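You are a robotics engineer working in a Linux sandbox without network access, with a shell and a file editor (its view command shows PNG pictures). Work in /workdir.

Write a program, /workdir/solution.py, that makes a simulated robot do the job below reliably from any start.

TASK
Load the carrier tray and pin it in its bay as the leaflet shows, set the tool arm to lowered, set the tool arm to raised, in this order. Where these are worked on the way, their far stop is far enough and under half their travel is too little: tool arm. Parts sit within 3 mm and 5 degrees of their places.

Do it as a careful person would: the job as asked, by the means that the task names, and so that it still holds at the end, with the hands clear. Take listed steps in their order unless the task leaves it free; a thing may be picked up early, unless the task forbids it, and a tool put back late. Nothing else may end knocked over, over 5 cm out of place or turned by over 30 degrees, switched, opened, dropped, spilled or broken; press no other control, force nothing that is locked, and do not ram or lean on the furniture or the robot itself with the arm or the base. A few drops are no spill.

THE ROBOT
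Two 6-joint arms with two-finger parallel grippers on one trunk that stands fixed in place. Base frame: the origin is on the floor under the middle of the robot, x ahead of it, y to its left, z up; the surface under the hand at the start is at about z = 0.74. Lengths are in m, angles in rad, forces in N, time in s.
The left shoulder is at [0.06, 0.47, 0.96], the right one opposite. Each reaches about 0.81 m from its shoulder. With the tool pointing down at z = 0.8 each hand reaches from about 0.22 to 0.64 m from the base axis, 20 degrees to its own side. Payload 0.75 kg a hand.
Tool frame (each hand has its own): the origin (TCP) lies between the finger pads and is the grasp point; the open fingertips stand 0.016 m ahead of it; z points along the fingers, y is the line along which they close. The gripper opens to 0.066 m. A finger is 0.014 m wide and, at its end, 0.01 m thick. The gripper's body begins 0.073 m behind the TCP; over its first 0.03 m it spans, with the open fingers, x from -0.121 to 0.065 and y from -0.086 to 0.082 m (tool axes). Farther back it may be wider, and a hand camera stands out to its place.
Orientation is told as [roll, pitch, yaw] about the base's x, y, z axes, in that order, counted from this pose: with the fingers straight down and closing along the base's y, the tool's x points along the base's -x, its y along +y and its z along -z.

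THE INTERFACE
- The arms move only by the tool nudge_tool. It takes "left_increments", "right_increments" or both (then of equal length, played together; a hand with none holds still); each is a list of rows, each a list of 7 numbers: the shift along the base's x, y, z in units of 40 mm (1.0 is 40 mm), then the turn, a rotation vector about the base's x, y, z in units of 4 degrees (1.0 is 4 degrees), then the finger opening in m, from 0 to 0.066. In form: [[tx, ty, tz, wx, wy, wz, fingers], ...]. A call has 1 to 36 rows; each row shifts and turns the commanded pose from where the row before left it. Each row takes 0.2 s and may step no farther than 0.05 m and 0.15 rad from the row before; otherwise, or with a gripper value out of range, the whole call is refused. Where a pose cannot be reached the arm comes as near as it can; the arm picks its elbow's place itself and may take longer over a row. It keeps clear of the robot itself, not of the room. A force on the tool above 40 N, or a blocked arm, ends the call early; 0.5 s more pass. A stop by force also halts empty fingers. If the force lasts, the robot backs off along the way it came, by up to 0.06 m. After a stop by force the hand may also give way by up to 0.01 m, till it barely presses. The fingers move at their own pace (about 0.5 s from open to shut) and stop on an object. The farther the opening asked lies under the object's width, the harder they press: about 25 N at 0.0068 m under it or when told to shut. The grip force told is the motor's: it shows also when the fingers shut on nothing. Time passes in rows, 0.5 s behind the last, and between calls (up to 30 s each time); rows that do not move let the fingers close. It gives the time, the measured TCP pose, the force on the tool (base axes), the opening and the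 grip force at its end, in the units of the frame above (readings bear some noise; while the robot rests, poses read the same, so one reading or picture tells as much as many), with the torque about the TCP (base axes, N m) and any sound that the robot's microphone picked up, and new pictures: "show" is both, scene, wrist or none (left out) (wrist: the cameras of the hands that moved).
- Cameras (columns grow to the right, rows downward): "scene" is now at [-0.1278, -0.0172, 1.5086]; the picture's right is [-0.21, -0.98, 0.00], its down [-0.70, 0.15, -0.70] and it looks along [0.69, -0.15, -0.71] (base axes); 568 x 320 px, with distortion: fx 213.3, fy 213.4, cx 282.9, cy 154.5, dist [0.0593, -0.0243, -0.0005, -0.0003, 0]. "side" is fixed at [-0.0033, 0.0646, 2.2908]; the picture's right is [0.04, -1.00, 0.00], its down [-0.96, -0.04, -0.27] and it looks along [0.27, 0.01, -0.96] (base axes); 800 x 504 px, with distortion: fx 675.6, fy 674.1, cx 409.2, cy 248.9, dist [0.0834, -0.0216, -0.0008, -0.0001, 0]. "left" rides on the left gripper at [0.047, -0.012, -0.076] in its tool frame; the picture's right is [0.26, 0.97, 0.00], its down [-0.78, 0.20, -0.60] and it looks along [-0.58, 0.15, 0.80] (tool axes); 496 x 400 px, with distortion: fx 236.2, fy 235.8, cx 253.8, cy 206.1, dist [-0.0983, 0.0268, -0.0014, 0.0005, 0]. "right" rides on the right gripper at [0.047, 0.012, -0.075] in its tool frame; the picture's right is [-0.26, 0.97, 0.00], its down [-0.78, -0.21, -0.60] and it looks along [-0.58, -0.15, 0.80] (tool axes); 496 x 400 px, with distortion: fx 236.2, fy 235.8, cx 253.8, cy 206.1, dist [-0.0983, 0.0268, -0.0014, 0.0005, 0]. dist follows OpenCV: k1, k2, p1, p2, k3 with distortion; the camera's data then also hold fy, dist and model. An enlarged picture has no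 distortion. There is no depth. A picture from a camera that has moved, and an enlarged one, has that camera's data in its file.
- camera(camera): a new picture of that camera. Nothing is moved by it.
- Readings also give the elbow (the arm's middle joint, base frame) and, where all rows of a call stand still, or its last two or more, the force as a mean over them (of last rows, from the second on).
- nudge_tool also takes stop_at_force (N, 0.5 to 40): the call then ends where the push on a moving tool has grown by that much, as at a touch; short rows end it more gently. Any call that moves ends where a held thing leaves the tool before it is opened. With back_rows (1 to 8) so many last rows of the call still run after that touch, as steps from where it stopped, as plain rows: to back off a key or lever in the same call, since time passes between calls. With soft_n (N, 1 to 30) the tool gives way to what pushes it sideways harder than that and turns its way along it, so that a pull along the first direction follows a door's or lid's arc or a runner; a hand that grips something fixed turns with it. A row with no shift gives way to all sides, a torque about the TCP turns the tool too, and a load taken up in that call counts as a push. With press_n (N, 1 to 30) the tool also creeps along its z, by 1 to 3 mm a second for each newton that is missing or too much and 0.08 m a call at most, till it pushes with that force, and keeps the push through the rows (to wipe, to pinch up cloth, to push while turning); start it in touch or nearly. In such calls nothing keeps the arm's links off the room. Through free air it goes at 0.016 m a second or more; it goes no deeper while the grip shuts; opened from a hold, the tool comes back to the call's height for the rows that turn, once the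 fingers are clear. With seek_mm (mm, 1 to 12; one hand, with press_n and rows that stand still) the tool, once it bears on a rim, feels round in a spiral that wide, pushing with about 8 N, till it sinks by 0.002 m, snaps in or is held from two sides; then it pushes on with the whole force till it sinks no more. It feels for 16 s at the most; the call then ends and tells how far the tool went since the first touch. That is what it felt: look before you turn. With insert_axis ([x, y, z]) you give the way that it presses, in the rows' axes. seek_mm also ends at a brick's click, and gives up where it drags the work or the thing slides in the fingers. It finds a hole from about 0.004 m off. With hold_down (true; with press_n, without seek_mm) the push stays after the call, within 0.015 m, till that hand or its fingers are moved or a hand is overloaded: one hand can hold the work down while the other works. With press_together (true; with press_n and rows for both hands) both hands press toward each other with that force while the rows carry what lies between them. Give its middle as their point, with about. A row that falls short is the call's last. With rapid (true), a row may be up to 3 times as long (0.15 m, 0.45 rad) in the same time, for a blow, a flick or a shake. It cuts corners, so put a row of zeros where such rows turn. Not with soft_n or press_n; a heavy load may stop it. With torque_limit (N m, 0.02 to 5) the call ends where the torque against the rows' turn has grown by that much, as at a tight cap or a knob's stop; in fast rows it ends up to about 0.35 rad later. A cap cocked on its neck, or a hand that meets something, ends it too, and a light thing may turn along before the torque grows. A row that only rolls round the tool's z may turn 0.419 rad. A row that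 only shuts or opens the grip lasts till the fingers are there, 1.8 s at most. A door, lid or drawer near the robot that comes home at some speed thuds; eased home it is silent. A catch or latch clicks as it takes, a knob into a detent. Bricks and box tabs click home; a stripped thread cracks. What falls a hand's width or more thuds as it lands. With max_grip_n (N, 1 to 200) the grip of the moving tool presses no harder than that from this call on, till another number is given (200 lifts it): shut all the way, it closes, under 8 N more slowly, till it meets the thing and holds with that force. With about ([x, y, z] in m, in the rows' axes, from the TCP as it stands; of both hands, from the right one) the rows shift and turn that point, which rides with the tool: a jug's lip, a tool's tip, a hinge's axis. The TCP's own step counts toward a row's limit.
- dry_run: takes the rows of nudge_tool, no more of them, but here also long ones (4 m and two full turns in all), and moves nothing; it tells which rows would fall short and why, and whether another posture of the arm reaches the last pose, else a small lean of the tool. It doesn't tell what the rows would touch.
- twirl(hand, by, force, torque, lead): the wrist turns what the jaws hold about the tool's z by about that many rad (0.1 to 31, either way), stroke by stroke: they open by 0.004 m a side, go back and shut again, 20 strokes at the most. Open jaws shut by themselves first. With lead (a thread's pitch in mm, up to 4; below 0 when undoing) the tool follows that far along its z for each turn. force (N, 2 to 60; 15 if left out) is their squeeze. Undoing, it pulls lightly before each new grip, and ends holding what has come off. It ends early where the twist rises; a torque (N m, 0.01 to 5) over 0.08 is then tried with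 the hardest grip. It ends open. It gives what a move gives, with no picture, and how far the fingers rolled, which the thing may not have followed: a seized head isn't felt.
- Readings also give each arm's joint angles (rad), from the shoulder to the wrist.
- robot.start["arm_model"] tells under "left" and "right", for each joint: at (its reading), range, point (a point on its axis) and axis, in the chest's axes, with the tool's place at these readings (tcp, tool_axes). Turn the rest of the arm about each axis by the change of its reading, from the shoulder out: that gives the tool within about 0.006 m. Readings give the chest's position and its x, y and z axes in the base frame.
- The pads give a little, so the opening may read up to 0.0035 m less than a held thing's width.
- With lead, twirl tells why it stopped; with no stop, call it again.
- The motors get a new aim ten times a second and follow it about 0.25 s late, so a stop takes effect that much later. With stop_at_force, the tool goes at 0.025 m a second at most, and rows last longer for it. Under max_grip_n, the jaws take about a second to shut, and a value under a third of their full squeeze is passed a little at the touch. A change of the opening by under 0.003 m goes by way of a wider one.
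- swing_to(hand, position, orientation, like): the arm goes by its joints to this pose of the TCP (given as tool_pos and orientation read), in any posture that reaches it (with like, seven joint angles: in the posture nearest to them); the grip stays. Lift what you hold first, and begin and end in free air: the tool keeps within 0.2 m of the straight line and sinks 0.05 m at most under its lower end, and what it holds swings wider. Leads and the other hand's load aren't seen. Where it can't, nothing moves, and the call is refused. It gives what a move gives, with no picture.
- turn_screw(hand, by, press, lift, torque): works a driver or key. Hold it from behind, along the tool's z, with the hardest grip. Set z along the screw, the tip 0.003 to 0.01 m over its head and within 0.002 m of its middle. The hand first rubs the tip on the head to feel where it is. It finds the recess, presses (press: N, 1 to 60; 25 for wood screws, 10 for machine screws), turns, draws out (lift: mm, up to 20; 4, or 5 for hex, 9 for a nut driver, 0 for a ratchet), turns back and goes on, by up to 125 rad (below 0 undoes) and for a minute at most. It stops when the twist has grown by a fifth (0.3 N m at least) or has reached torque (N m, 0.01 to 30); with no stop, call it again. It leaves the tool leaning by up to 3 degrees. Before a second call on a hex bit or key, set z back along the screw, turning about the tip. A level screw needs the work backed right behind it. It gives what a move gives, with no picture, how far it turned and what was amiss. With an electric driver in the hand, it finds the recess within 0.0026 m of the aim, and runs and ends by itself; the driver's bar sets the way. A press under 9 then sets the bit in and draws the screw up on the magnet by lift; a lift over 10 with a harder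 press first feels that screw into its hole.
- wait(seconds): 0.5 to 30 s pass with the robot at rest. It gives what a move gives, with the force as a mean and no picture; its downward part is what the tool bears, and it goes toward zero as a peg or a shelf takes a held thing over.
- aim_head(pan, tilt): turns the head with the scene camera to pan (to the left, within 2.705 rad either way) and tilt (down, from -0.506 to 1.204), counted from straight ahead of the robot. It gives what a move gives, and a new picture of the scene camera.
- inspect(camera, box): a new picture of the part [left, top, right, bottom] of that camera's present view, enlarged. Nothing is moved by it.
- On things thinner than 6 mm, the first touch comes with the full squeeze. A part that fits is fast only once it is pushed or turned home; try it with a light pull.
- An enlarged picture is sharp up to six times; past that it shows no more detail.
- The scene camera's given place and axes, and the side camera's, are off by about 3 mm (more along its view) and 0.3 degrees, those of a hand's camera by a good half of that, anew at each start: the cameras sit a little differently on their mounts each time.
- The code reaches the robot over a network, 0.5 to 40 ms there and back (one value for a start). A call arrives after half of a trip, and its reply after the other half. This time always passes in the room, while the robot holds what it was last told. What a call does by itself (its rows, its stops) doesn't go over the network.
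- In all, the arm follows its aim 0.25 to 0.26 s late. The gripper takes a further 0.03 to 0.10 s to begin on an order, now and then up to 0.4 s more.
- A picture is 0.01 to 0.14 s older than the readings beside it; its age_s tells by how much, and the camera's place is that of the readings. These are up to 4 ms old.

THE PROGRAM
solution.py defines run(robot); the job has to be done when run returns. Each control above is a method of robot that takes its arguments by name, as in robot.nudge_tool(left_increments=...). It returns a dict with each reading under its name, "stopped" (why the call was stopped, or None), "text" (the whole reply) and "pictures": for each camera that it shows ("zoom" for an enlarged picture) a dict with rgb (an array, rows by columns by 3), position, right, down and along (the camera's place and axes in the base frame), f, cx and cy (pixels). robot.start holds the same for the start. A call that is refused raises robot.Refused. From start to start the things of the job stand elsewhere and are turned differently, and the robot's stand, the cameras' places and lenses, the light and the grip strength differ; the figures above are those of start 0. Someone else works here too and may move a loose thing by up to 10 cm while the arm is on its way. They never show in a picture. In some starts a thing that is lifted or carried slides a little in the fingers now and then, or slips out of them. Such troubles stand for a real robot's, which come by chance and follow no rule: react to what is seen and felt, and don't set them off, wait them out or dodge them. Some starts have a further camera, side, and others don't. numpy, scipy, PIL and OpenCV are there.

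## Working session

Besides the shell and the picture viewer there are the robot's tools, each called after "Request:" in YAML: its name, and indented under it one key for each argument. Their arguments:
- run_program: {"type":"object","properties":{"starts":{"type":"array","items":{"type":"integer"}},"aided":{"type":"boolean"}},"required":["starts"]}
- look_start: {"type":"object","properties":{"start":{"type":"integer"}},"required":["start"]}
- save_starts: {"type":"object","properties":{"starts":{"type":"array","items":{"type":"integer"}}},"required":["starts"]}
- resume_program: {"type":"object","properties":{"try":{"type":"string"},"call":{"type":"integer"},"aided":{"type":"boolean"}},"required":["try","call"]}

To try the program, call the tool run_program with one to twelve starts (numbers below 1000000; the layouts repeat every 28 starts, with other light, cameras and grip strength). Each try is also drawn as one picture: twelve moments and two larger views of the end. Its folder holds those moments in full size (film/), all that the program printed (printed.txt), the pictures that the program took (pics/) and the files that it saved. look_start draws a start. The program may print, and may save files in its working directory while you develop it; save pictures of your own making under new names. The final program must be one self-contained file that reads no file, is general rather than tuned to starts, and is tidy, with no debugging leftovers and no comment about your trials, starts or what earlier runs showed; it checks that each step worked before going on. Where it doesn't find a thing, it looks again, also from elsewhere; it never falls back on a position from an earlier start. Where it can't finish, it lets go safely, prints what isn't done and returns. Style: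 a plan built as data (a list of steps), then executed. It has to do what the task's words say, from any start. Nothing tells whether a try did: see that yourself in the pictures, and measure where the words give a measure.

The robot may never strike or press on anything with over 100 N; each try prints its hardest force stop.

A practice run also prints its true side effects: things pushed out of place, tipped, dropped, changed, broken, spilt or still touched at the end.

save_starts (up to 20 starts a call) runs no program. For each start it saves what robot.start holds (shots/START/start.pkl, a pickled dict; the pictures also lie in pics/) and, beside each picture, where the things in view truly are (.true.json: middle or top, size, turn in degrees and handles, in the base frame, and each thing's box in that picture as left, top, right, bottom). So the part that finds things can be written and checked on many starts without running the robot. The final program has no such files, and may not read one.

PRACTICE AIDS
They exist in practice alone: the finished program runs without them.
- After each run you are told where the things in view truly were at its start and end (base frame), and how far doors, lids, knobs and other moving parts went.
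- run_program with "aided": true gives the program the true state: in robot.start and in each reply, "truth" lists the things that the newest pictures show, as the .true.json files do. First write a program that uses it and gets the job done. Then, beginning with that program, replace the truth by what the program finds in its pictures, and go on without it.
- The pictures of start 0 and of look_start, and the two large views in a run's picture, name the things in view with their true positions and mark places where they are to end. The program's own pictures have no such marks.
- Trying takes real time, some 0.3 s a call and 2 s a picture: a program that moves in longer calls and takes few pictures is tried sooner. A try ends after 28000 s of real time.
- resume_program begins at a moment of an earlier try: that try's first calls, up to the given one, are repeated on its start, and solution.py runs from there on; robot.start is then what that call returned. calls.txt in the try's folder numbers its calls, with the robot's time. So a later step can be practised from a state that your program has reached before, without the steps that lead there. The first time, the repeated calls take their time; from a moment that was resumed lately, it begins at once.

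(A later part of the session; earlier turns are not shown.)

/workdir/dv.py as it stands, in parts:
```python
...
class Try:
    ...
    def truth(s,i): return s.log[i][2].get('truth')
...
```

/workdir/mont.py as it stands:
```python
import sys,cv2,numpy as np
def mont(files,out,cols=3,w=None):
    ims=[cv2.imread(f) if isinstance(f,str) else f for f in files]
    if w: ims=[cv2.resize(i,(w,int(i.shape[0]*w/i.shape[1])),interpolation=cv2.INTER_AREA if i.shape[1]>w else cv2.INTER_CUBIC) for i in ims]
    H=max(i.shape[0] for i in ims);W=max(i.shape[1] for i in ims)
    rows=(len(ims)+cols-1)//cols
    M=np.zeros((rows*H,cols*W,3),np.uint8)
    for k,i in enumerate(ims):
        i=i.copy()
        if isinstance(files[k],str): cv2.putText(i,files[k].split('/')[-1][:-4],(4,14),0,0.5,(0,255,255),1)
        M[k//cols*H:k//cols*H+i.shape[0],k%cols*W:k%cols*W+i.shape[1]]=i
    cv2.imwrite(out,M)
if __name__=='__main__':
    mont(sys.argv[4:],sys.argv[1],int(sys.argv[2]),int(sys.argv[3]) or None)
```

```bash
cd /workdir; sed -n 330,600p src/g_job.py; cat mock.py; cat t21.py; cat hooks.py devwrap.py dev.sh
```

```text
    def insert(self, arm, grasp, local, rim):
        """Fits the load into the tray at this pose in the tray's frame; rim is the height of the opening over the tray's foot."""
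        def tool_for(height):
            return tray.frame @ shift(z=height - local[2, 3]) @ local @ inverse(arm.hold)

        def look(points=None):
            view = arm.look(points)
            self.measure_hold(view, arm, grasp)
            self.measure_tray(view, arm)

        def miss():
            feet = carry(inverse(tray.frame) @ arm.tool @ arm.hold, thing.kind.marks) - carry(local, thing.kind.marks)
            return np.linalg.norm(feet[thing.kind.marks[:, 2] == 0, :2], axis=1).max()

        def height():
            return (inverse(tray.frame) @ arm.tool @ arm.hold)[2, 3]

        thing, tray = arm.load, self.room.tray
        surroundings = carry(local, corners((-0.04, -0.025, 0.01), (0.04, 0.025, 0.065)))
        self.travel(arm, arm.solve(tool_for(local[2, 3] + HOVER)))
        look()
        arm.go(tool_for(local[2, 3] + HOVER))
        for _ in range(3):
            for attempt in range(4):
                arm.go(tool_for(rim + 0.008), tool_for(rim + 0.003), pace=0.004) if attempt == 0 else arm.go(tool_for(rim + 0.003), pace=0.004)
                look(carry(tray.frame, surroundings))
                if miss() < 0.0006 and height() < rim + 0.006:
                    break
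            arm.go(tool_for(rim - 0.005), pace=0.002, learn=False)
            if height() < rim - 0.002:
                break
            arm.go(tool_for(rim + 0.008), pace=0.004, learn=False)
        else:
            raise Trouble(f"the {thing.kind.name} doesn't go in")
        arm.go(tool_for(local[2, 3] - 0.001), pace=0.003, learn=False)
        self.let_go(arm, grasp)
        view = arm.look(carry(tray.frame, surroundings))
        self.measure_tray(view, arm)
        thing.frame = self.measure(view, thing)
        if thing.off(tray.frame @ local) > 0.003:
            raise Trouble(f"the {thing.kind.name} doesn't sit right")

    def move(self, hop, rim=None):
        """Carries out a hop."""
        room, arm = self.room, hop.arm
        local = inverse(room.tray.frame) @ hop.goal
        if not self.take(hop):
            return
        self.achieved.discard("check")
        if arm.load is room.tray:
            arm.go(levelled(room.tray.frame, TRAY_HEIGHT) @ inverse(arm.hold), pace=0.004, learn=False)
            self.measure_hold(arm.look(), arm, hop.grasp)
            router = self.router(arm, arm.gap, arm.load, arm.hold)
            path = router.level(arm.tool @ arm.hold, levelled(hop.goal, TRAY_HEIGHT), arm.hold)
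            if path is None:
                raise Trouble("there is no clear way for the tray")
            arm.follow(router.paced(path, 0.014))
            return self.set_down(arm, hop.grasp, hop.goal)
        arm.go(shift(z=LIFT) @ arm.tool, pace=0.005)
        if hop.final:
            return self.insert(arm, hop.grasp, local, rim)
        self.travel(arm, arm.solve(shift(z=LIFT) @ hop.goal @ inverse(arm.hold)))
        self.set_down(arm, hop.grasp, hop.goal)

    # -- the steps

    def load_coil(self):
        room = self.room
        errands = []
        for coil in self.loose():
            others = [box for part in room.parts if part is not coil for box in part.boxes]
            goals = [room.tray.frame @ local for kind, local in room.order if kind is coil.kind]
            goals = [goal for goal in goals if clearance(others, carry(goal, [[(x, 0, 0.022) for x in (-0.02, 0, 0.02)]]), 0)[0] > 0.008]
            if goals:
                errands.append((coil, goals))
        if not errands:
            raise Trouble("no coil is left for the empty pockets")
        self.move(self.choose(errands), TRAY_TOP)

    def pin_goals(self, tray_frame):
        return list(tray_frame @ HOLE @ shift(z=PIN_SEAT) @ spin(EZ, np.arange(0, 360, 15) * DEG))

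    def clear_corridor(self):
        room = self.room
        avoid = placed(room.bay.frame, blocks((-170, 600 * 0 + 170, -400, 100, 0, 60), (-600, 0, -400, 100, 0, 60)))
        hop = self.open_hop(self.relay_hops(self.in_the_way()[0], self.pin_goals(room.bay.frame @ HOME), avoid))
        if not hop:
            raise Trouble("there is no way to get at what lies in the tray's way")
        self.move(hop)

    def bring_tray(self):
        self.move(self.choose([(self.room.tray, [self.room.bay.frame @ ENTRY])]))

    def slide_tray(self):
        room, tray = self.room, self.room.tray
        boxes = room.boxes(tray, *room.riders())
        grasps = list(sliding_grasps())
        costs = efforts(self.arms, [tray.frame, room.bay.frame @ HOME], grasps, 0.0, boxes).sum(1)
        if not np.isfinite(costs).any():
            raise Trouble("neither hand can slide the tray")
        a, g = np.unravel_index(costs.argmin(), costs.shape)
        hop = Hop(0.0, tray, self.arms[a], grasps[g], room.bay.frame @ HOME, True)
        arm = hop.arm
        if not self.take(hop):
            return
        for depth in (max(self.tray_in_bay()[1, 3], -0.135), -0.07, -0.012, 0.006):
            view = arm.look()
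            self.measure_hold(view, arm, hop.grasp)
            room.move_tray(arm.tool @ arm.hold)
            try:
                bay = self.measure(view, room.bay, (0.001, 0.001, 0.001, 0.005, 0.005, 0.005))
            except Trouble:
                bay = room.bay.frame
            if depth > self.tray_in_bay()[1, 3] - 0.002:
                arm.go(bay @ HOME @ shift(y=depth) @ inverse(arm.hold), pace=0.005, learn=False)
        self.let_go(arm, hop.grasp)
        self.achieved.discard("survey")

    def pin_tray(self):
        pin = next(part for part in self.room.parts if part.kind is PIN)
        self.move(self.choose([(pin, self.pin_goals(self.room.tray.frame))]), TONGUE)

    def tool_arm_depth(self):
        """How far the tool arm is down, by the scene camera."""
        room, tool_arm = self.room, self.room.tool_arm
        raised, lowered = room.bay.frame, room.bay.frame @ shift(z=-STROKE)
        view = room.head.look(np.vstack([Thing(HEAD, frame).corners for frame in (raised, lowered)]))
        view = view.among(room.screens(tool_arm))
        match = max((view.fit(HEAD.shape, between(raised, lowered, share), (0.001, 0.001, 0.01, 0.003, 0.003, 0.003), BROAD[1:])
                     for share in np.linspace(0, 1, 9)), key=lambda match: match.score)
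        if match.score < 0.45:
            raise Trouble("the tool arm isn't in sight")
        return raised[2, 3] - match.frame[2, 3]

    def take_handle(self):
        room, tool_arm = self.room, self.room.tool_arm
        tool_arm.frame = room.bay.frame @ shift(z=-self.tool_arm_depth())
        costs = efforts(self.arms, [room.bay.frame @ shift(z=z) for z in (0.008, -STROKE / 2, -STROKE - 0.008)], HEAD.grasps, 0.0,
                        room.boxes(tool_arm)).sum(1)
        body = tool_arm.boxes[1:]
        for a, g in zip(*np.unravel_index(np.argsort(costs, axis=None)[:12], costs.shape)):
            arm, grasp = self.arms[a], HEAD.grasps[g]
            if np.isfinite(costs[a, g]) and clearance(body, *arm.balls(arm.solve(tool_arm.frame @ grasp.frame), grasp.opening)) > 0.008:
                break
        else:
            raise Trouble("neither hand can work the tool arm")
        self.travel(arm, arm.solve(tool_arm.frame @ grasp.back()), grasp.opening)
        frame = self.measure(arm.look(), tool_arm, (0.004, 0.004, 0.004, 0.01, 0.01, 0.01))
        arm.go(frame @ grasp.back(), frame @ grasp.frame, pace=0.006, within=0.0015)
        arm.grip(0.0, 0.0)
        if abs(arm.gap - grasp.width) > 0.0045:
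            self.let_go(arm, grasp)
            raise Trouble("the fingers didn't close on the handle")
        arm.load, arm.grasp, arm.hold = tool_arm, grasp, inverse(arm.tool) @ tool_arm.frame
        return arm

    def set_tool_arm(self, name, depth):
        room = self.room
        arm = next((arm for arm in self.arms if arm.load is room.tool_arm), None) or self.take_handle()
        sense, beyond = (1 if depth else -1), 0.003
        for _ in range(4):
            arm.go(room.bay.frame @ shift(z=-depth - sense * beyond) @ inverse(arm.hold), pace=0.006, learn=False)
            room.tool_arm.frame = room.bay.frame @ shift(z=-self.tool_arm_depth())
            short = sense * (depth - room.bay.frame[2, 3] + room.tool_arm.frame[2, 3])
            if short < 0.003:
                return self.achieved.add(name)
            beyond = min(beyond + short, 0.02)
        raise Trouble(f"the tool arm stops {short / MM:.0f} mm short")

    def finish(self):
        for arm in self.arms:
            if arm.load is self.room.tool_arm:
                self.let_go(arm, arm.grasp)
        self.survey()
        if self.tool_arm_depth() > 0.005:
            self.achieved.discard("raised")
        self.achieved.add("finish")

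    def check_load(self):
        self.survey()
        self.achieved.add("check")

    def free_hands(self):
        """Stands a part that is still in a hand on a free place."""
        arm = next(arm for arm in self.arms if arm.load)
        grasp = replace(arm.grasp, frame=inverse(arm.hold))
        places = self.room.free_places(arm.load, ())
        costs = efforts([arm], places, [grasp], LIFT, self.room.boxes())[0, :, 0]
        if not np.isfinite(costs).any():
            raise Trouble(f"there is no place for the {arm.load.kind.name}")
        goal = places[costs.argmin()]
        self.travel(arm, arm.solve(shift(z=LIFT) @ goal @ grasp.frame))
        self.set_down(arm, grasp, goal)

    def recover(self):
        """Gets the hands out of whatever they were at, so that the room can be looked at afresh."""
        room = self.room
        self.achieved -= {"survey", "finish"}
        for arm in self.arms:
            if arm.load and arm.gap < 0.0025:
                arm.load = None
            if arm.load is room.tray and arm.load:
                frame = arm.tool @ arm.hold
                level = room.on_surface(carry(frame, corners((-0.098, -0.16, 0), (0.098, 0.046, 0))))[:, 2].max()
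                arm.go(shift(z=min(level, BENCH + PLATE) - frame[2, 3]) @ arm.tool, pace=0.003, learn=False)
            if arm.load in (room.tray, room.tool_arm) and arm.load:
                self.let_go(arm, arm.grasp)
            elif arm.load and (arm.tool @ arm.hold)[2, 3] < BENCH + 0.04:
                arm.go(shift(z=LIFT) @ arm.tool, pace=0.005, learn=False)


def plan(job):
    room = job.room

    def achieved(name):
        return lambda: name in job.achieved

    def loaded(count):
        return lambda: len(job.seated()) >= count or job.tray_home()

    return [
        Step("move the arms out of the camera's way", job.clear_view, achieved("clear view")),
        Step("find the bay", job.find_bay, lambda: room.bay and room.rack),
        Step("read the leaflet", job.read_leaflet, lambda: room.order),
        *(Step(f"calibrate the {arm.name} arm", partial(job.calibrate, arm), achieved(arm.name), 4) for arm in job.arms),
        Step("survey the bench", job.survey, achieved("survey"), 40),
        Step("free the hands", job.free_hands, lambda: all(arm.load in (None, room.tool_arm) for arm in job.arms)),
        Step("find all parts", job.search, lambda: job.pinned() or not (room.lacking(room.parts) or any(part.doubtful for part in job.loose())), 12),
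        *(Step(f"load coil {count}", job.load_coil, loaded(count)) for count in range(1, len(POCKETS) + 1)),
        Step("clear the tray's way", job.clear_corridor, lambda: job.tray_home() or not job.in_the_way()),
        Step("bring the tray to the bay", job.bring_tray, job.tray_before_bay),
        Step("check the load", job.check_load, lambda: "check" in job.achieved or job.tray_home()),
        Step("slide the tray home", job.slide_tray, job.tray_home),
        Step("pin the tray", job.pin_tray, job.pinned),
        Step("lower the tool arm", partial(job.set_tool_arm, "lowered", STROKE), achieved("lowered"), 4),
        Step("raise the tool arm", partial(job.set_tool_arm, "raised", 0.0), achieved("raised"), 4),
        Step("withdraw and check", job.finish, achieved("finish"), 4),
    ]


def run(robot):
    job = Job(robot)
    steps = plan(job)
    while (step := next((step for step in steps if not step.done()), None)) and step.tries:
        step.tries -= 1
        try:
            step.act()
        except (Trouble, robot.Refused) as trouble:
            print(f"{step.name}: {trouble}")
            try:
                job.recover()
            except (Trouble, robot.Refused) as further:
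                print(f"getting clear: {further}")
    if step:
        print("Not done:", ", ".join(later.name for later in steps[steps.index(step):]))
from dv import *
import lib,ld,sys,time,traceback
LAY=pickle.load(open('layouts.pkl','rb'))
class Robot:
    class Refused(Exception): pass
    def __init__(s,n): s.start=ld.start(n); s.calls=0; s.rows=0; s.gap={'left':WIDE,'right':WIDE}; s.q={}; s.T={}
    def reply(s):
        s.calls+=1; r=dict(stopped=None)
        for h in s.q: r.update({f'{h}_joint angles':np.insert(s.q[h],2,0),f'{h}_tool_pos':s.T[h][:3,3],f'{h}_finger_gap':s.gap[h],f'{h}_wrist_force':[0,0,0]})
        return r
    def swing_to(s,hand,position,orientation,like):
        s.q[hand]=np.delete(like,2); s.T[hand]=links(1 if hand=='left' else -1,s.q[hand])[1]; return s.reply()
    def nudge_tool(s,**k):
        (name,rows),=k.items(); h=name.split('_')[0]; assert 1<=len(rows)<=36
        for r in rows:
            r=np.array(r); assert np.linalg.norm(r[:3])*.04<=.05 and np.linalg.norm(r[3:6])*4*DEG<=.15 and 0<=r[6]<=.066,r
            s.T[h]=pose(s.T[h][:3,3]+r[:3]*.04,turn(r[3:6]*4*DEG)@s.T[h][:3,:3]); s.rows+=1
        s.q[h]=postures(1 if h=='left' else -1,s.T[h]); s.gap[h]=rows[-1][6] or s.width; return s.reply()
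def setup(n,rng):
    L=LAY[n]; rb=Robot(n); J=Job(rb); R=J.room; T=L['things']
    B=tpose([t for t in T if t['name']=='tool arm'][0]); R.bay=Thing(BAY,B); R.rack=Thing(RACK,B@shift(.2605,-.16)); R.tool_arm=Thing(HEAD,B)
    R.tray=Thing(TRAY,levelled(tpose([t for t in T if t['name']=='carrier tray'][0]),BENCH)); R.leaflet=Thing(LEAFLET,L['leaflet']); R.surveys=1
    R.order=[(COILS[c],seat(k)) for k,c in enumerate((RED,DARK,BLUE,BLUE,RED,DARK))]; cols=list(rng.permutation([RED,DARK,BLUE]*2))
    for t in T:
        if t['name'] in('sample coil','index pin'):
            k=PIN if t['name']=='index pin' else COILS[cols.pop()]; F=tpose(t)
            if t['tilt']>30:
                Rm=spin(EZ,t['yaw']*DEG)@spin(EX,t['tilt']*DEG*rng.choice([-1,1] if k is not PIN else [1])); F=pose(t['centre'])@Rm@shift(z=-.0205 if k is PIN else -.0335)
                F[2,3]+=max(0,t['foot_top_z'][0]+(.01 if k is PIN else .0088)-carry(F,k.marks[0])[2])
            R.parts.append(Thing(k,F,.9,True))
    for a in R.arms: a.margin=0
    J.achieved|={'left','right'}
    return rb,J
Arm.lag=lambda s,j,sense: np.zeros(6)
Arm.look=lambda s,p=None: None
def _sv(s,pan=0):
    l=inverse(s.bay.frame)@s.tray.frame
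    if abs(l[0,3])<.01 and l[1,3]>0: s.move_tray(s.bay.frame@HOME)
Room.survey=_sv
Room.revise=lambda s,*a: None
Job.measure=lambda s,v,t,slack=None: t.frame
Job.measure_tray=lambda s,v,a: None
Job.measure_hold=lambda s,v,a,g: None
def depth(s):
    a=[a for a in s.arms if a.load is s.room.tool_arm]
    return float(np.clip(BENCH-(a[0].tool@a[0].hold)[2,3],0,.08)) if a else 0.
Job.tool_arm_depth=depth
_take=Job.take
def take(s,hop):
    s.arms[0].robot.width=hop.grasp.width; OUT.append(f"{hop.thing.kind.name[:3]}{hop.arm.name[0].upper()}{'' if hop.final else '>'}{hop.cost:.0f}/{180-lean(hop.grasp.frame)/DEG:.0f}"); return _take(s,hop)
Job.take=take
_th=Job.take_handle
def th(s): s.arms[0].robot.width=.0136; a=_th(s); OUT.append(f'handle{a.name[0]} {180-lean(a.tool)/DEG:.0f}'); return a
Job.take_handle=th
_follow=Arm.follow
def follow(s,path,learn=True):
    J=CUR[0]
    if not np.isnan(path).any() and len(path)>6:
        near=[t for t in J.room.things(()) if t.kind in(*COILS.values(),PIN,TRAY,HEAD) and clearance(t.boxes,np.array([[s.frames(q)[1][:3,3]] for q in (path[0],path[-1])]),0).min()<.012]
        near+=J.room.riders() if s.load is J.room.tray else []
        g=Router(s,J.room.boxes(*near),min(s.gap,s.opening or 1)).gaps(path).min(); MIN[0]=min(MIN[0],g)
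    return _follow(s,path,learn)
Arm.follow=follow
if __name__=='__main__':
  for n in eval(sys.argv[1]):
    OUT=[]; MIN=[1]; rb,J=setup(n,np.random.default_rng(n)); CUR=[J]; lib.Job=lambda r:J; t0=time.time()
    import io,contextlib; buf=io.StringIO()
    try:
        with contextlib.redirect_stdout(buf): lib.run(rb)
    except Exception: traceback.print_exc()
    print(n,f'{time.time()-t0:.0f}s calls {rb.calls} rows {rb.rows} gap {MIN[0]*1e3:.0f}',' '.join(OUT),*[l[:70] for l in dict.fromkeys(buf.getvalue().split('\n'))],flush=True)
from mock import *
names=['bench','stand','trunk','sh','sh','col','house','house2','ram','back','bin','plate','gl','gr','gb','foot','holder','rack','leaf','handle','head','feel','top','knob','body','tongue']
for n in range(28):
  rb,J=setup(n,np.random.default_rng(n)); R=J.room; P=R.parts; R.parts=[]; boxes=R.boxes()
  for p in P:
    e=efforts(R.arms,[p.frame],p.kind.grasps,LIFT,boxes)
    if e.min()>4:
        l=inverse(R.bay.frame)@p.frame; print(n,p.kind.name[-4:],'bayx',R.bay.frame[:2,3],'at',(l[:3,3]*1e3).round(),'ring',(carry(l,p.kind.marks[0])*1e3).round(),round(heading(l)/DEG),round(lean(l)/DEG),'best %.1f'%e.min(),end=' ')
        o=[]
        for a in R.arms:
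          for g in p.kind.grasps:
            T=p.frame@g.frame; q=a.solve(np.array([T,p.frame@g.back(),shift(z=LIFT)@T]))
            if np.isfinite(strain(q)).all():
                c,r=a.balls(q,g.opening); d=np.array([clearance([b],c,r) for b in boxes]); i,k=np.unravel_index(d.argmin(),d.shape); o.append((round(d.min()*1e3),names[i],k,a.name[0],round(180-lean(T)/DEG)))
        print(len(o),sorted(o)[::-1][:2])
class _Stop(Exception): pass
def _f(F): return f"[{F[0,3]*1e3:.1f} {F[1,3]*1e3:.1f} {F[2,3]*1e3:.1f}|{' '.join(f'{x:.1f}' for x in turn_of(F)/DEG)}]"
def _wrap(cls,name,after=None,before=None):
    g=getattr(cls,name)
    def w(*a,**k):
        if before: before(*a,**k)
        r=g(*a,**k)
        if after: after(r,*a,**k)
        return r
    setattr(cls,name,w)
_plan=plan
def plan(job):
    globals()['JOB']=job
    steps=_plan(job)
    for st in steps:
        def act(st=st,g=st.act):
            if STOP_AT and st.name.startswith(STOP_AT): raise _Stop
            say('STEP',st.name,st.tries)
            try: g()
            except Exception as e: say('TROUBLE',e); raise
        st.act=act
    return steps
def _parts(r,room,*a,**k): say('  parts',[(p.kind.name[:3],round(p.score,2),'c' if p.checked else '',(p.middle*1e3).round().astype(int).tolist(),round(lean(p.frame)/DEG)) for p in room.parts])
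_wrap(Room,'survey',_parts); _wrap(Room,'revise',_parts)
_wrap(Room,'find_tray',lambda r,room: say('  tray',_f(room.tray.frame),'in bay',_f(inverse(room.bay.frame)@room.tray.frame)))
_wrap(Room,'note',lambda r,room,eye,state,thing,m: say('  note',thing.kind.name,round(m.score,2),round(m.seen,2),'moved',_f(inverse(thing.frame)@m.frame)))
_wrap(Job,'calibrate',lambda r,job,arm: say('  errors',arm.errors*1e3,job.room.head.errors*1e3,'misfits',np.array([np.linalg.norm(s.misfit(s.eye.errors,s.thing.frame)) for s in job.room.sightings])))
_wrap(Job,'move',before=lambda job,h,rim=None: say('  hop',h.thing.kind.name,h.arm.name,'final' if h.final else 'relay',round(h.cost,1),'from',_f(h.thing.frame),'to',_f(h.goal),'lean',round(180-lean(h.grasp.frame)/DEG),'w',h.grasp.width,'gc',round(h.grasp.cost,2)))
_wrap(Arm,'grip',lambda r,arm,*o: say('  grip',o,'gap',round(arm.gap*1e3,1)))
_go=Arm.go
def _go2(arm,*stops,**k):
    _go(arm,*stops,**k); say('    go miss',(arm.tool[:3,3]-stops[-1][:3,3])*1e3,turn_of(arm.tool@inverse(stops[-1]))/DEG,'F',arm.force)
Arm.go=_go2
_fit=View.fit
def _fit2(v,shape,frame,*a,**k):
    m=_fit(v,shape,frame,*a,**k); globals()['_LAST']=(m,frame); return m
View.fit=_fit2
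def _m(tag):
    m,f=_LAST; say('   ',tag,round(m.score,2),round(m.seen,2),'moved',_f(inverse(f)@m.frame))
_wrap(Job,'measure',lambda r,job,v,t,*a: _m('measure '+t.kind.name))
_wrap(Job,'measure_tray',lambda r,job,v,arm: (_m('tray'),arm.load and say('      load in tray',_f(inverse(job.room.tray.frame)@arm.tool@arm.hold))))
_wrap(Job,'measure_hold',lambda r,job,v,arm,g: (_m('hold'),say('      vs grasp',_f(g.frame@arm.hold))))
_wrap(Job,'tool_arm_depth',lambda r,job: say('  depth',round(r*1e3,1)))
_VF=open('views.pk','wb')
def _dump(v,eye):
    room=JOB.room
    _pk.dump(dict(i=len(_LOG)-1,eye=eye,frame=v.frame,solids=[(s.points,s.planes) for s in v.solids],things=[(t.kind.name,t.frame,t.score,t.checked) for t in room.things(())],
        arms=[dict(tool=a.tool,gap=a.gap,load=a.load and a.load.kind.name,hold=a.hold,joints=a.joints,errors=a.errors) for a in room.arms],head=room.head.errors),_VF); _VF.flush()
_wrap(Arm,'look',lambda v,arm,*a: _dump(v,arm.name)); _wrap(Head,'view',lambda v,h,p: _dump(v,'scene'))

# ======== DEV
import pickle as _pk, time as _tm, traceback as _tb
np.set_printoptions(precision=1,suppress=True,linewidth=200)
_LOG=[]; _T0=_tm.time(); _OUT=open('dev.txt','w')
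def say(*a):
    print(f'[{len(_LOG)} {_tm.time()-_T0:.0f}s]',*a,file=_OUT,flush=True)
def _pack(r):
    r=dict(r); r.pop('text',None)
    r['pictures']={k:{**p,'rgb':cv2.imencode('.png',p['rgb'])[1].tobytes()} for k,p in (r.get('pictures') or {}).items()}
    return r
class _Proxy:
    def __init__(s,robot): s.r=robot; s.start=robot.start; s.Refused=robot.Refused; s.f=open('log.pk','wb'); s.put('start',{},robot.start)
    def put(s,name,k,r): _LOG.append(name); _pk.dump((name,k,_pack(r) if isinstance(r,dict) else r),s.f); s.f.flush()
    def __getattr__(s,name):
        def call(**k):
            try: r=getattr(s.r,name)(**k)
            except s.Refused as e: s.put(name,k,str(e)); raise
            s.put(name,k,r)
            if r.get('stopped'): say('STOPPED',r['stopped'])
            t=r.get('text','')
            for w in ('thud','click','crack','sound','heard'):
                if w in t: say('SOUND',[l for l in t.split('\n') if w in l][:1]); break
            return r
        return call
exec(_HOOKS)
_run=run
def run(robot):
    try: _run(_Proxy(robot))
    except _Stop: pass
    except Exception: say(_tb.format_exc()); print(_tb.format_exc()[-600:])
    say('END'); print('calls',len(_LOG),'real',round(_tm.time()-_T0),'cpu',round(_tm.process_time()))
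#!/bin/bash
# dev.sh WATCH_SECONDS [STOP_AT]
./mk.sh
(echo "WATCH=$1; STOP_AT='$2'"; cat watchdog.py lib.py; python3 -c "print('_HOOKS='+repr(open('hooks.py').read()))"; cat devwrap.py) > solution.py
python3 -m py_compile solution.py && echo built
```

```bash
cd /workdir; cat watchdog.py; cat dv.py | head -80; ./dev.sh 2400 ''; export OMP_NUM_THREADS=1; (timeout 500 python3 mock.py "[0,1,4,7,9,12]" > m1.txt 2>&1 &) ; timeout 500 python3 mock.py "[14,15,16,20,22,25]" > m2.txt 2>&1; sleep 5; cat m1.txt m2.txt
```

```text
import threading as _th, os as _os, sys as _sys, faulthandler as _fh
def _bark():
    print('WATCHDOG'); _sys.stdout.flush()
    try: _fh.dump_traceback()
    except Exception: pass
    _os._exit(3)
_t=_th.Timer(WATCH,_bark); _t.daemon=True; _t.start()
from lib import *
import pickle
from mont import mont
np.set_printoptions(precision=2,suppress=True,linewidth=200)
def load(d): return pickle.load(open(f'runs/{d}/log.pkl','rb'))
def draw(view,items,s=2,crop=None,gamma=.8,text=''):
    im=(255*(view.rgb[...,::-1]/255.)**gamma).astype(np.uint8)
    im=cv2.resize(im,None,fx=s,fy=s,interpolation=cv2.INTER_CUBIC); allp=[]
    for it in items:
        shape,frame=it[:2]; col=it[2] if len(it)>2 else (0,255,0)
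        _,px,n,k=view.outline(shape,frame); px=px*s+(s-1)/2; allp.append(px)
        for p in px: cv2.circle(im,tuple(np.int32(p*16)),14,col,-1,cv2.LINE_AA,4)
    if crop is not None and len(np.vstack(allp)):
        p=np.vstack(allp); a=np.maximum(p.min(0)-crop,0).astype(int); b=(p.max(0)+crop).astype(int); im=im[a[1]:b[1],a[0]:b[0]].copy()
    cv2.putText(im,text,(3,12),0,.45,(0,255,255),1)
    return im
def tpose(t,base=None):
    R=turn(EZ*t.get('yaw',0)*DEG); c=np.array(t['centre'])
    if t['name']=='carrier tray': return pose(c+R@[0,.057,-.018],R)
    if t['name']=='sample coil': return pose(np.r_[c[:2],t['foot_top_z'][0]],R)
    if t['name']=='index pin': return pose(np.r_[c[:2],t['foot_top_z'][0]],R)
    if t['name']=='tool arm': return pose([c[0],c[1]+.021,.74],turn(-EZ*np.pi/2))
def rough(v,shape,T,rad=60,blur=2,yaws=(0,),step=2):
    best=(-9,None); g=np.mgrid[-rad:rad+1:step,-rad:rad+1:step].reshape(2,-1).T
    for y in yaws:
      for sc in (.9,1,1.1):
        F=T@spin(EZ,y*DEG); m=carry(F,shape.middle); F=pose((m-v.frame[:3,3])*(sc-1))@F
        _,px,n,k=v.outline(shape,F,False); a=v.agreement(px,n,k,g,blur); i=a.argmax()
        if a[i]>best[0]: best=(a[i],v.swung(F,shape.middle,v.project(carry(F,shape.middle))+g[i]))
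    return best
LOOSE=[.03]*3+[.2]*3
def allpk(f):
    out=[]
    with open(f,'rb') as h:
        try:
            for _ in range(5000): out.append(pickle.load(h))
        except Exception: pass
    return out
KINDS={k.name:k for k in [*COILS.values(),PIN,TRAY,HEAD,BAY,RACK,LEAFLET]}
class Try:
    def __init__(s,d):
        import glob,os
        d=glob.glob(f'runs/*{d}')[0]; s.log=allpk(d+'/log.pk'); s.views={v['i']:v for v in allpk(d+'/views.pk')} if os.path.exists(d+'/views.pk') else {}
        s.start=dict(s.log[0][2]); s.start['pictures']={k:s.dec(p) for k,p in s.start['pictures'].items()}
    def dec(s,p): return {**p,'rgb':cv2.imdecode(np.frombuffer(p['rgb'],np.uint8),1)}
    def pic(s,i): return s.dec(list(s.log[i][2]['pictures'].values())[0])
    def view(s,i):
        w=s.views[i]; return View(s.pic(i),w['frame'],[Solid(*x) for x in w['solids']])
    def room(s,i):
        w=s.views[i]; R=Room(s); R.surveys=1; R.head.errors=w['head']
        for n,f,sc,ch in w['things']:
            t=Thing(KINDS[n],f,sc,ch); a={'bay':'bay','rack':'rack','leaflet':'leaflet','tool arm':'tool_arm','tray':'tray'}.get(n)
            setattr(R,a,t) if a else R.parts.append(t)
        for a,d in zip(R.arms,w['arms']):
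            a.joints,a.errors,a.gap,a.hold,a.margin=d['joints'],d['errors'],d['gap'],d['hold'],0; a.load=d['load'] and Thing(KINDS[d['load']],a.tool@a.hold)
        R.order=[(COILS[c],seat(k)) for k,c in enumerate((RED,DARK,BLUE,BLUE,RED,DARK))]
        return R
    def truth(s,i): return s.log[i][2].get('truth')
    def show(s,i,sc=1):
        R=s.room(i); v=s.view(i); it=[(t.kind.shape,t.frame) for t in R.things(())]+[(a.load.kind.shape,a.load.frame,(255,0,255)) for a in R.arms if a.load]
        return draw(v,it,sc,text=str(i))
built
0 30s calls 186 rows 2208 gap 4 bluL0/0 blaL0/15 redL1/15 redR>9/55 redL1/0 blaR>7/30 blaL1/0 bluR>5/0 bluL1/0 pinR>4/30 traL0/0 traL0/0 pinR1/30 handler 90 
1 47s calls 213 rows 2499 gap 4 redL1/30 bluR>4/0 bluL0/0 blaR>4/0 blaL0/0 bluR>4/0 bluL0/0 redR>7/45 redL1/0 blaR>8/30 blaL1/0 pinR>4/30 traL1/10 traR0/0 pinR1/30 handler 90 
4 35s calls 183 rows 2081 gap 4 bluL0/0 blaL1/30 redL1/15 redR>7/15 redL1/0 bluR>6/30 bluL1/0 blaR>6/30 blaL1/0 pinR>4/30 traL0/0 traL0/10 pinR2/30 handler 75 
7 203s calls 174 rows 2016 gap 1 redL>6/65 redL0/0 blaR>4/0 blaL0/0 blaR>34/100 redR>3/0 redL0/0 bluR>7/30 bluL0/0 bluR>7/15 bluL1/0 blaL>9/55 blaL0/0 bring the tray to the bay: there is no way to get at the tray Not done: bring the tray to the bay, check the load, slide the tray ho 
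9 43s calls 210 rows 2449 gap 3 bluL1/15 blaR>4/0 blaL0/0 redR>8/55 redL0/0 blaR>4/0 blaL0/0 bluR>5/30 bluL0/0 redR>6/15 redL1/0 traL0/0 traL0/10 pinL>11/90 pinL4/55 handler 75 
14 183s calls 145 rows 1601 gap 5 bluL0/0 bluL>5/45 bluL0/0 redR>4/15 redL0/0 blaR>10/30 blaL0/0 redR>5/0 redL1/0 blaL>8/45 blaL1/0 bring the tray to the bay: there is no way to get at the tray Not done: bring the tray to the bay, check the load, slide the tray ho 
15 37s calls 196 rows 2288 gap 4 blaL0/0 bluL1/15 bluR>4/0 bluL0/0 redR>6/30 redL0/0 blaL>6/65 blaL0/0 redR>5/0 redL1/0 pinR>4/30 traL0/0 traL0/10 pinR2/30 handler 75 
16 41s calls 215 rows 2481 gap 4 bluL>5/45 bluL0/0 bluR>6/65 bluL0/0 blaR>4/0 blaL0/0 blaR>5/0 blaL1/0 redR>5/0 redL1/0 redR>6/30 redL1/0 pinL>6/30 traL0/0 traL0/10 pinR2/30 handler 75 
20 30s calls 183 rows 2067 gap 4 bluL1/30 blaL2/30 redR>6/65 redL0/0 bluR>3/0 bluL0/0 blaR>6/45 blaL0/0 redL>9/65 redL1/0 traL0/0 traL0/10 pinL1/30 handler 75 
22 39s calls 214 rows 2585 gap 4 bluL0/15 redR>7/65 redL0/0 blaR>4/0 blaL0/0 redR>8/45 redL0/0 bluR>4/0 bluL1/15 blaR>10/30 blaL0/15 pinR>4/30 traL0/0 traL0/10 pinR2/30 handler 75 
25 42s calls 221 rows 2519 gap 4 blaR>4/15 blaL0/0 redR>4/15 redL0/0 bluR>6/45 bluL0/0 redR>5/0 redL1/0 blaR>6/65 blaL0/0 bluR>5/0 bluL1/0 pinR>4/30 traL0/0 traL0/10 pinR2/30 handler 75 
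```

Request:
run_program:
  starts: [0,1,4,15]
  aided: true

```text
start 0: the program ran to its end; ended at 763 s after 280 calls; force stops 0; side effects: none; picture: runs/014_start0/film.png
truly, at the start (base frame, m): carrier tray middle [0.461, 0.252, 0.758], turned 53.0 degrees; sample coil middle [0.231, -0.066, 0.773], turned -58.0 degrees; sample coil middle [0.468, -0.073, 0.783], turned -144.0 degrees; sample coil middle [0.447, -0.013, 0.783], turned -119.0 degrees; sample coil middle [0.353, 0.065, 0.783], turned -164.0 degrees; sample coil middle [0.35, -0.423, 0.773], turned -104.0 degrees; sample coil middle [0.36, -0.013, 0.783], turned 82.0 degrees; index pin middle [0.282, 0.123, 0.76], turned -147.0 degrees; tool arm middle [0.505, -0.021, 0.981], slid to 0.0 (shut 0.0, open 0.08); fourth feeler middle [0.483, 0.041, 0.913], slid to -0.0 (shut 0.0, open 0.007)
truly, at the end (base frame, m): carrier tray middle [0.465, 0.243, 0.758], turned 50.0 degrees; sample coil middle [0.231, -0.066, 0.773], turned -58.0 degrees; sample coil middle [0.468, -0.073, 0.783], turned -144.0 degrees; sample coil middle [0.447, -0.013, 0.783], turned -119.0 degrees; sample coil middle [0.334, 0.079, 0.783], turned 29.0 degrees; sample coil middle [0.35, -0.423, 0.773], turned -104.0 degrees; sample coil middle [0.36, -0.013, 0.783], turned 82.0 degrees; index pin middle [0.282, 0.123, 0.76], turned -147.0 degrees; tool arm middle [0.505, -0.021, 0.981], slid to 0.0 (shut 0.0, open 0.08)
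truly, parts that move: tool arm slides from 0 (shut) to 80 (open) mm: 0 at the start, 0 to 0 on the way, 0 at the end; fourth feeler slides from 0 (shut) to 7 (open) mm: -0 at the start, -0 to -0 on the way, -0 at the end; fifth feeler slides from 0 (shut) to 7 (open) mm: -0 at the start, -0 to -0 on the way, -0 at the end; sixth feeler slides from 0 (shut) to 7 (open) mm: -0 at the start, -0 to -0 on the way, -0 at the end; first feeler slides from 0 (shut) to 7 (open) mm: -0 at the start, -0 to -0 on the way, -0 at the end; third feeler slides from 0 (shut) to 7 (open) mm: -0 at the start, -0 to -0 on the way, -0 at the end; second feeler slides from 0 (shut) to 7 (open) mm: -0 at the start, -0 to -0 on the way, -0 at the end
load coil 1: the blue coil doesn't sit right
load coil 1: the blue coil doesn't sit right
load coil 1: the blue coil isn't where it was
load coil 1: the blue coil isn't where it was
load coil 1: the blue coil isn't where it was
load coil 1: the tray isn't where it was
load coil 1: the tray isn't where it was
load coil 1: the blue coil isn't where it was
Not done: load coil 1, load coil 2, load coil 3, load coil 4, load coil 5, load coil 6, clear the tray's way, bring the tray to the bay, check the load, slide the tray home, pin the tray, lower the tool arm, raise the tool arm, withdraw and check
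calls 281 real 982 cpu 356

start 1: the program ran to its end; ended at 1025 s after 381 calls; force stops 0; side effects: none; picture: runs/014_start1/film.png
truly, at the start (base frame, m): carrier tray middle [0.462, 0.179, 0.758], turned -166.0 degrees; sample coil middle [0.323, -0.13, 0.783], turned -129.0 degrees; sample coil middle [0.259, -0.201, 0.783], turned 50.0 degrees; sample coil middle [0.283, -0.266, 0.773], turned 6.0 degrees; sample coil middle [0.486, -0.425, 0.773], turned 37.0 degrees; sample coil middle [0.46, -0.268, 0.773], turned -14.0 degrees; sample coil middle [0.539, -0.297, 0.773], turned -93.0 degrees; index pin middle [0.268, 0.025, 0.76], turned 126.0 degrees; tool arm middle [0.505, -0.121, 0.981], slid to 0.0 (shut 0.0, open 0.08)
truly, at the end (base frame, m): carrier tray middle [0.472, 0.176, 0.758], turned -169.0 degrees; sample coil middle [0.548, 0.111, 0.785], turned -168.0 degrees; sample coil middle [0.259, -0.201, 0.783], turned 50.0 degrees; sample coil middle [0.283, -0.266, 0.773], turned 6.0 degrees; sample coil middle [0.428, 0.087, 0.785], turned -169.0 degrees; sample coil middle [0.46, -0.268, 0.773], turned -14.0 degrees; sample coil middle [0.539, -0.297, 0.773], turned -93.0 degrees; index pin middle [0.268, 0.025, 0.76], turned 126.0 degrees; tool arm middle [0.505, -0.121, 0.981], slid to 0.0 (shut 0.0, open 0.08); leaflet middle [0.723, 0.259, 0.873], turned -87.0 degrees
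truly, parts that move: tool arm slides from 0 (shut) to 80 (open) mm: 0 at the start, 0 to 0 on the way, 0 at the end; fourth feeler slides from 0 (shut) to 7 (open) mm: -0 at the start, -0 to -0 on the way, -0 at the end; fifth feeler slides from 0 (shut) to 7 (open) mm: -0 at the start, -0 to -0 on the way, -0 at the end; first feeler slides from 0 (shut) to 7 (open) mm: -0 at the start, -0 to -0 on the way, -0 at the end; sixth feeler slides from 0 (shut) to 7 (open) mm: -0 at the start, -0 to -0 on the way, -0 at the end; second feeler slides from 0 (shut) to 7 (open) mm: -0 at the start, -0 to -0 on the way, -0 at the end; third feeler slides from 0 (shut) to 7 (open) mm: -0 at the start, -0 to -0 on the way, -0 at the end
load coil 1: the red coil doesn't sit right
load coil 1: the red coil doesn't sit right
load coil 2: the blue coil doesn't sit right
load coil 1: the left arm can't go straight there
free the hands: the left arm can't go straight there
load coil 1: the blue coil doesn't sit right
load coil 1: the blue coil doesn't sit right
load coil 1: the blue coil isn't where it was
load coil 1: the blue coil isn't where it was
load coil 1: the blue coil isn't where it was
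Not done: load coil 1, load coil 2, load coil 3, load coil 4, load coil 5, load coil 6, clear the tray's way, bring the tray to the bay, check the load, slide the tray home, pin the tray, lower the tool arm, raise the tool arm, withdraw and check
calls 382 real 1224 cpu 427

start 4: the program ran to its end; ended at 992 s after 399 calls; force stops 0; side effects: none; picture: runs/014_start4/film.png
truly, at the start (base frame, m): carrier tray middle [0.457, 0.352, 0.758], turned -18.0 degrees; sample coil middle [0.614, -0.196, 0.773], turned -124.0 degrees; sample coil middle [0.315, -0.105, 0.773], turned 1.0 degrees; sample coil middle [0.362, 0.029, 0.783], turned -42.0 degrees; sample coil middle [0.464, 0.069, 0.783], turned -104.0 degrees; sample coil middle [0.527, -0.193, 0.773], turned 99.0 degrees; sample coil middle [0.434, -0.008, 0.783], turned -28.0 degrees; index pin middle [0.418, -0.082, 0.76], turned -125.0 degrees; tool arm middle [0.555, 0.029, 0.981], slid to 0.0 (shut 0.0, open 0.08); fourth feeler middle [0.533, 0.091, 0.913], slid to -0.0 (shut 0.0, open 0.007); fifth feeler middle [0.533, 0.03, 0.913], slid to -0.0 (shut 0.0, open 0.007)
truly, at the end (base frame, m): carrier tray middle [0.403, 0.379, 0.758], turned -10.0 degrees; sample coil middle [0.614, -0.196, 0.773], turned -124.0 degrees; sample coil middle [0.315, -0.105, 0.773], turned 1.0 degrees; sample coil middle [0.478, 0.446, 0.785], turned -10.0 degrees; sample coil middle [0.464, 0.069, 0.783], turned -104.0 degrees; sample coil middle [0.527, -0.193, 0.773], turned 99.0 degrees; sample coil middle [0.434, -0.008, 0.783], turned -28.0 degrees; index pin middle [0.418, -0.082, 0.76], turned -125.0 degrees; tool arm middle [0.555, 0.029, 0.981], slid to 0.0 (shut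 0.0, open 0.08)
truly, parts that move: tool arm slides from 0 (shut) to 80 (open) mm: 0 at the start, 0 to 0 on the way, 0 at the end; fourth feeler slides from 0 (shut) to 7 (open) mm: -0 at the start, -0 to -0 on the way, -0 at the end; fifth feeler slides from 0 (shut) to 7 (open) mm: -0 at the start, -0 to -0 on the way, -0 at the end; first feeler slides from 0 (shut) to 7 (open) mm: -0 at the start, -0 to -0 on the way, -0 at the end; sixth feeler slides from 0 (shut) to 7 (open) mm: -0 at the start, -0 to -0 on the way, -0 at the end; third feeler slides from 0 (shut) to 7 (open) mm: -0 at the start, -0 to -0 on the way, -0 at the end
load coil 1: the blue coil doesn't sit right
load coil 1: the tray isn't where it was
load coil 1: the tray isn't where it was
load coil 1: the blue coil doesn't sit right
load coil 1: the blue coil doesn't sit right
load coil 1: the blue coil doesn't sit right
load coil 1: the blue coil doesn't sit right
load coil 1: the blue coil doesn't sit right
load coil 1: the blue coil doesn't sit right
Not done: load coil 1, load coil 2, load coil 3, load coil 4, load coil 5, load coil 6, clear the tray's way, bring the tray to the bay, check the load, slide the tray home, pin the tray, lower the tool arm, raise the tool arm, withdraw and check
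calls 400 real 1282 cpu 461

start 15: the program ran to its end; ended at 1372 s after 525 calls; force stops 0; side effects: none; picture: runs/014_start15/film.png
truly, at the start (base frame, m): carrier tray middle [0.494, 0.433, 0.758], turned -76.0 degrees; sample coil middle [0.328, -0.012, 0.783], turned -38.0 degrees; sample coil middle [0.48, -0.329, 0.773], turned 100.0 degrees; sample coil middle [0.54, -0.145, 0.773], turned -63.0 degrees; sample coil middle [0.485, 0.002, 0.783], turned -162.0 degrees; sample coil middle [0.343, -0.071, 0.783], turned 143.0 degrees; sample coil middle [0.426, -0.392, 0.773], turned 87.0 degrees; index pin middle [0.291, 0.055, 0.76], turned -18.0 degrees; tool arm middle [0.555, 0.029, 0.981], slid to 0.0 (shut 0.0, open 0.08); fourth feeler middle [0.533, 0.092, 0.913], slid to -0.0 (shut 0.0, open 0.007); fifth feeler middle [0.533, 0.031, 0.913], slid to -0.0 (shut 0.0, open 0.007)
truly, at the end (base frame, m): carrier tray middle [0.498, 0.434, 0.758], turned -74.0 degrees; sample coil middle [0.558, 0.514, 0.785], turned -74.0 degrees; sample coil middle [0.48, -0.329, 0.773], turned 100.0 degrees; sample coil middle [0.54, -0.145, 0.773], turned -63.0 degrees; sample coil middle [0.485, 0.002, 0.783], turned -162.0 degrees; sample coil middle [0.532, 0.443, 0.785], turned -74.0 degrees; sample coil middle [0.426, -0.392, 0.773], turned 87.0 degrees; index pin middle [0.291, 0.055, 0.76], turned -18.0 degrees; tool arm middle [0.555, 0.029, 0.981], slid to 0.0 (shut 0.0, open 0.08)
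truly, parts that move: tool arm slides from 0 (shut) to 80 (open) mm: 0 at the start, 0 to 0 on the way, 0 at the end; fourth feeler slides from 0 (shut) to 7 (open) mm: -0 at the start, -0 to -0 on the way, -0 at the end; fifth feeler slides from 0 (shut) to 7 (open) mm: -0 at the start, -0 to -0 on the way, -0 at the end; first feeler slides from 0 (shut) to 7 (open) mm: -0 at the start, -0 to -0 on the way, -0 at the end; sixth feeler slides from 0 (shut) to 7 (open) mm: -0 at the start, -0 to -0 on the way, -0 at the end; third feeler slides from 0 (shut) to 7 (open) mm: -0 at the start, -0 to -0 on the way, -0 at the end
load coil 1: the red coil doesn't sit right
load coil 1: the red coil doesn't sit right
load coil 1: the red coil doesn't sit right
load coil 1: the red coil isn't where it was
load coil 1: the red coil isn't where it was
load coil 2: the red coil doesn't sit right
load coil 2: the red coil doesn't sit right
load coil 2: the red coil doesn't sit right
load coil 2: the red coil doesn't sit right
load coil 2: the red coil doesn't sit right
load coil 2: the red coil doesn't sit right
load coil 2: the red coil doesn't sit right
load coil 2: the red coil doesn't sit right
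load coil 2: the red coil doesn't sit right
Not done: load coil 2, load coil 3, load coil 4, load coil 5, load coil 6, clear the tray's way, bring the tray to the bay, check the load, slide the tray home, pin the tray, lower the tool arm, raise the tool arm, withdraw and check
calls 526 real 1666 cpu 653
```

```bash
cd /workdir; grep -n "STEP load" runs/014_start0/dev.txt | head -3; awk '/STEP load coil 1 9/{f=1} f' runs/014_start0/dev.txt | cut -c1-220 | head -75
```

```text
30:[60 202s] STEP load coil 1 8
73:[95 343s] STEP load coil 1 7
101:[123 454s] STEP load coil 1 6
```

```bash
cd /workdir; cat > t22.py <<'E'
from dv import *
import sys
T=Try(sys.argv[1])
for i in sorted(T.views):
    if i>int(sys.argv[2]) and i<int(sys.argv[3]):
        tr=T.truth(i) or []
        print(i,T.views[i]['eye'],[(t['name'][:9],np.round(np.array(t['centre'])*1e3,1).tolist(),t.get('yaw'),t.get('tilt')) for t in tr if t['name'] in('carrier tray','sample coil')][:3])
print(T.truth(max(T.views))[:2])
E
python3 t22.py 014_start0 55 85
```

```text
56 scene [('carrier t', [461.0, 252.0, 758.0], 53.0, 0), ('sample co', [231.0, -66.0, 773.0], -58.0, 0), ('sample co', [468.0, -73.0, 783.0], -144.0, 0)]
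57 scene [('carrier t', [461.0, 252.0, 758.0], 53.0, 0), ('sample co', [231.0, -66.0, 773.0], -58.0, 0), ('sample co', [468.0, -73.0, 783.0], -144.0, 0)]
58 scene [('carrier t', [461.0, 252.0, 758.0], 53.0, 0), ('sample co', [231.0, -66.0, 773.0], -58.0, 0), ('sample co', [468.0, -73.0, 783.0], -144.0, 0)]
59 scene [('carrier t', [461.0, 252.0, 758.0], 53.0, 0), ('sample co', [231.0, -66.0, 773.0], -58.0, 0), ('sample co', [468.0, -73.0, 783.0], -144.0, 0)]
61 left [('carrier t', [461.0, 252.0, 758.0], 53.0, 0), ('sample co', [231.0, -66.0, 773.0], -58.0, 0), ('sample co', [468.0, -73.0, 783.0], -144.0, 0)]
63 left [('carrier t', [461.0, 252.0, 758.0], 53.0, 0), ('sample co', [231.0, -66.0, 773.0], -58.0, 0), ('sample co', [468.0, -73.0, 783.0], -144.0, 0)]
69 left [('carrier t', [461.0, 252.0, 758.0], 53.0, 0), ('sample co', [231.0, -66.0, 773.0], -58.0, 0), ('sample co', [468.0, -73.0, 783.0], -144.0, 0)]
72 left [('carrier t', [461.0, 252.0, 758.0], 53.0, 0), ('sample co', [231.0, -66.0, 773.0], -58.0, 0), ('sample co', [468.0, -73.0, 783.0], -144.0, 0)]
74 left [('carrier t', [461.0, 252.0, 758.0], 53.0, 0), ('sample co', [231.0, -66.0, 773.0], -58.0, 0), ('sample co', [468.0, -73.0, 783.0], -144.0, 0)]
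76 left [('carrier t', [461.0, 252.0, 758.0], 53.0, 0), ('sample co', [231.0, -66.0, 773.0], -58.0, 0), ('sample co', [468.0, -73.0, 783.0], -144.0, 0)]
78 left [('carrier t', [461.0, 252.0, 758.0], 53.0, 0), ('sample co', [231.0, -66.0, 773.0], -58.0, 0), ('sample co', [468.0, -73.0, 783.0], -144.0, 0)]
83 left [('carrier t', [462.0, 253.0, 758.0], 54.0, 0), ('sample co', [231.0, -66.0, 773.0], -58.0, 0), ('sample co', [468.0, -73.0, 783.0], -144.0, 0)]
[{'name': 'carrier tray', 'centre': [0.465, 0.243, 0.758], 'size': [0.196, 0.206, 0.036], 'yaw': 50.0, 'tilt': 0, 'foot_top_z': [0.74, 0.776]}, {'name': 'sample coil', 'centre': [0.231, -0.066, 0.773], 'size': [0.046, 0.017, 0.067], 'yaw': -58.0, 'tilt': 0, 'foot_top_z': [0.74, 0.807]}]
```

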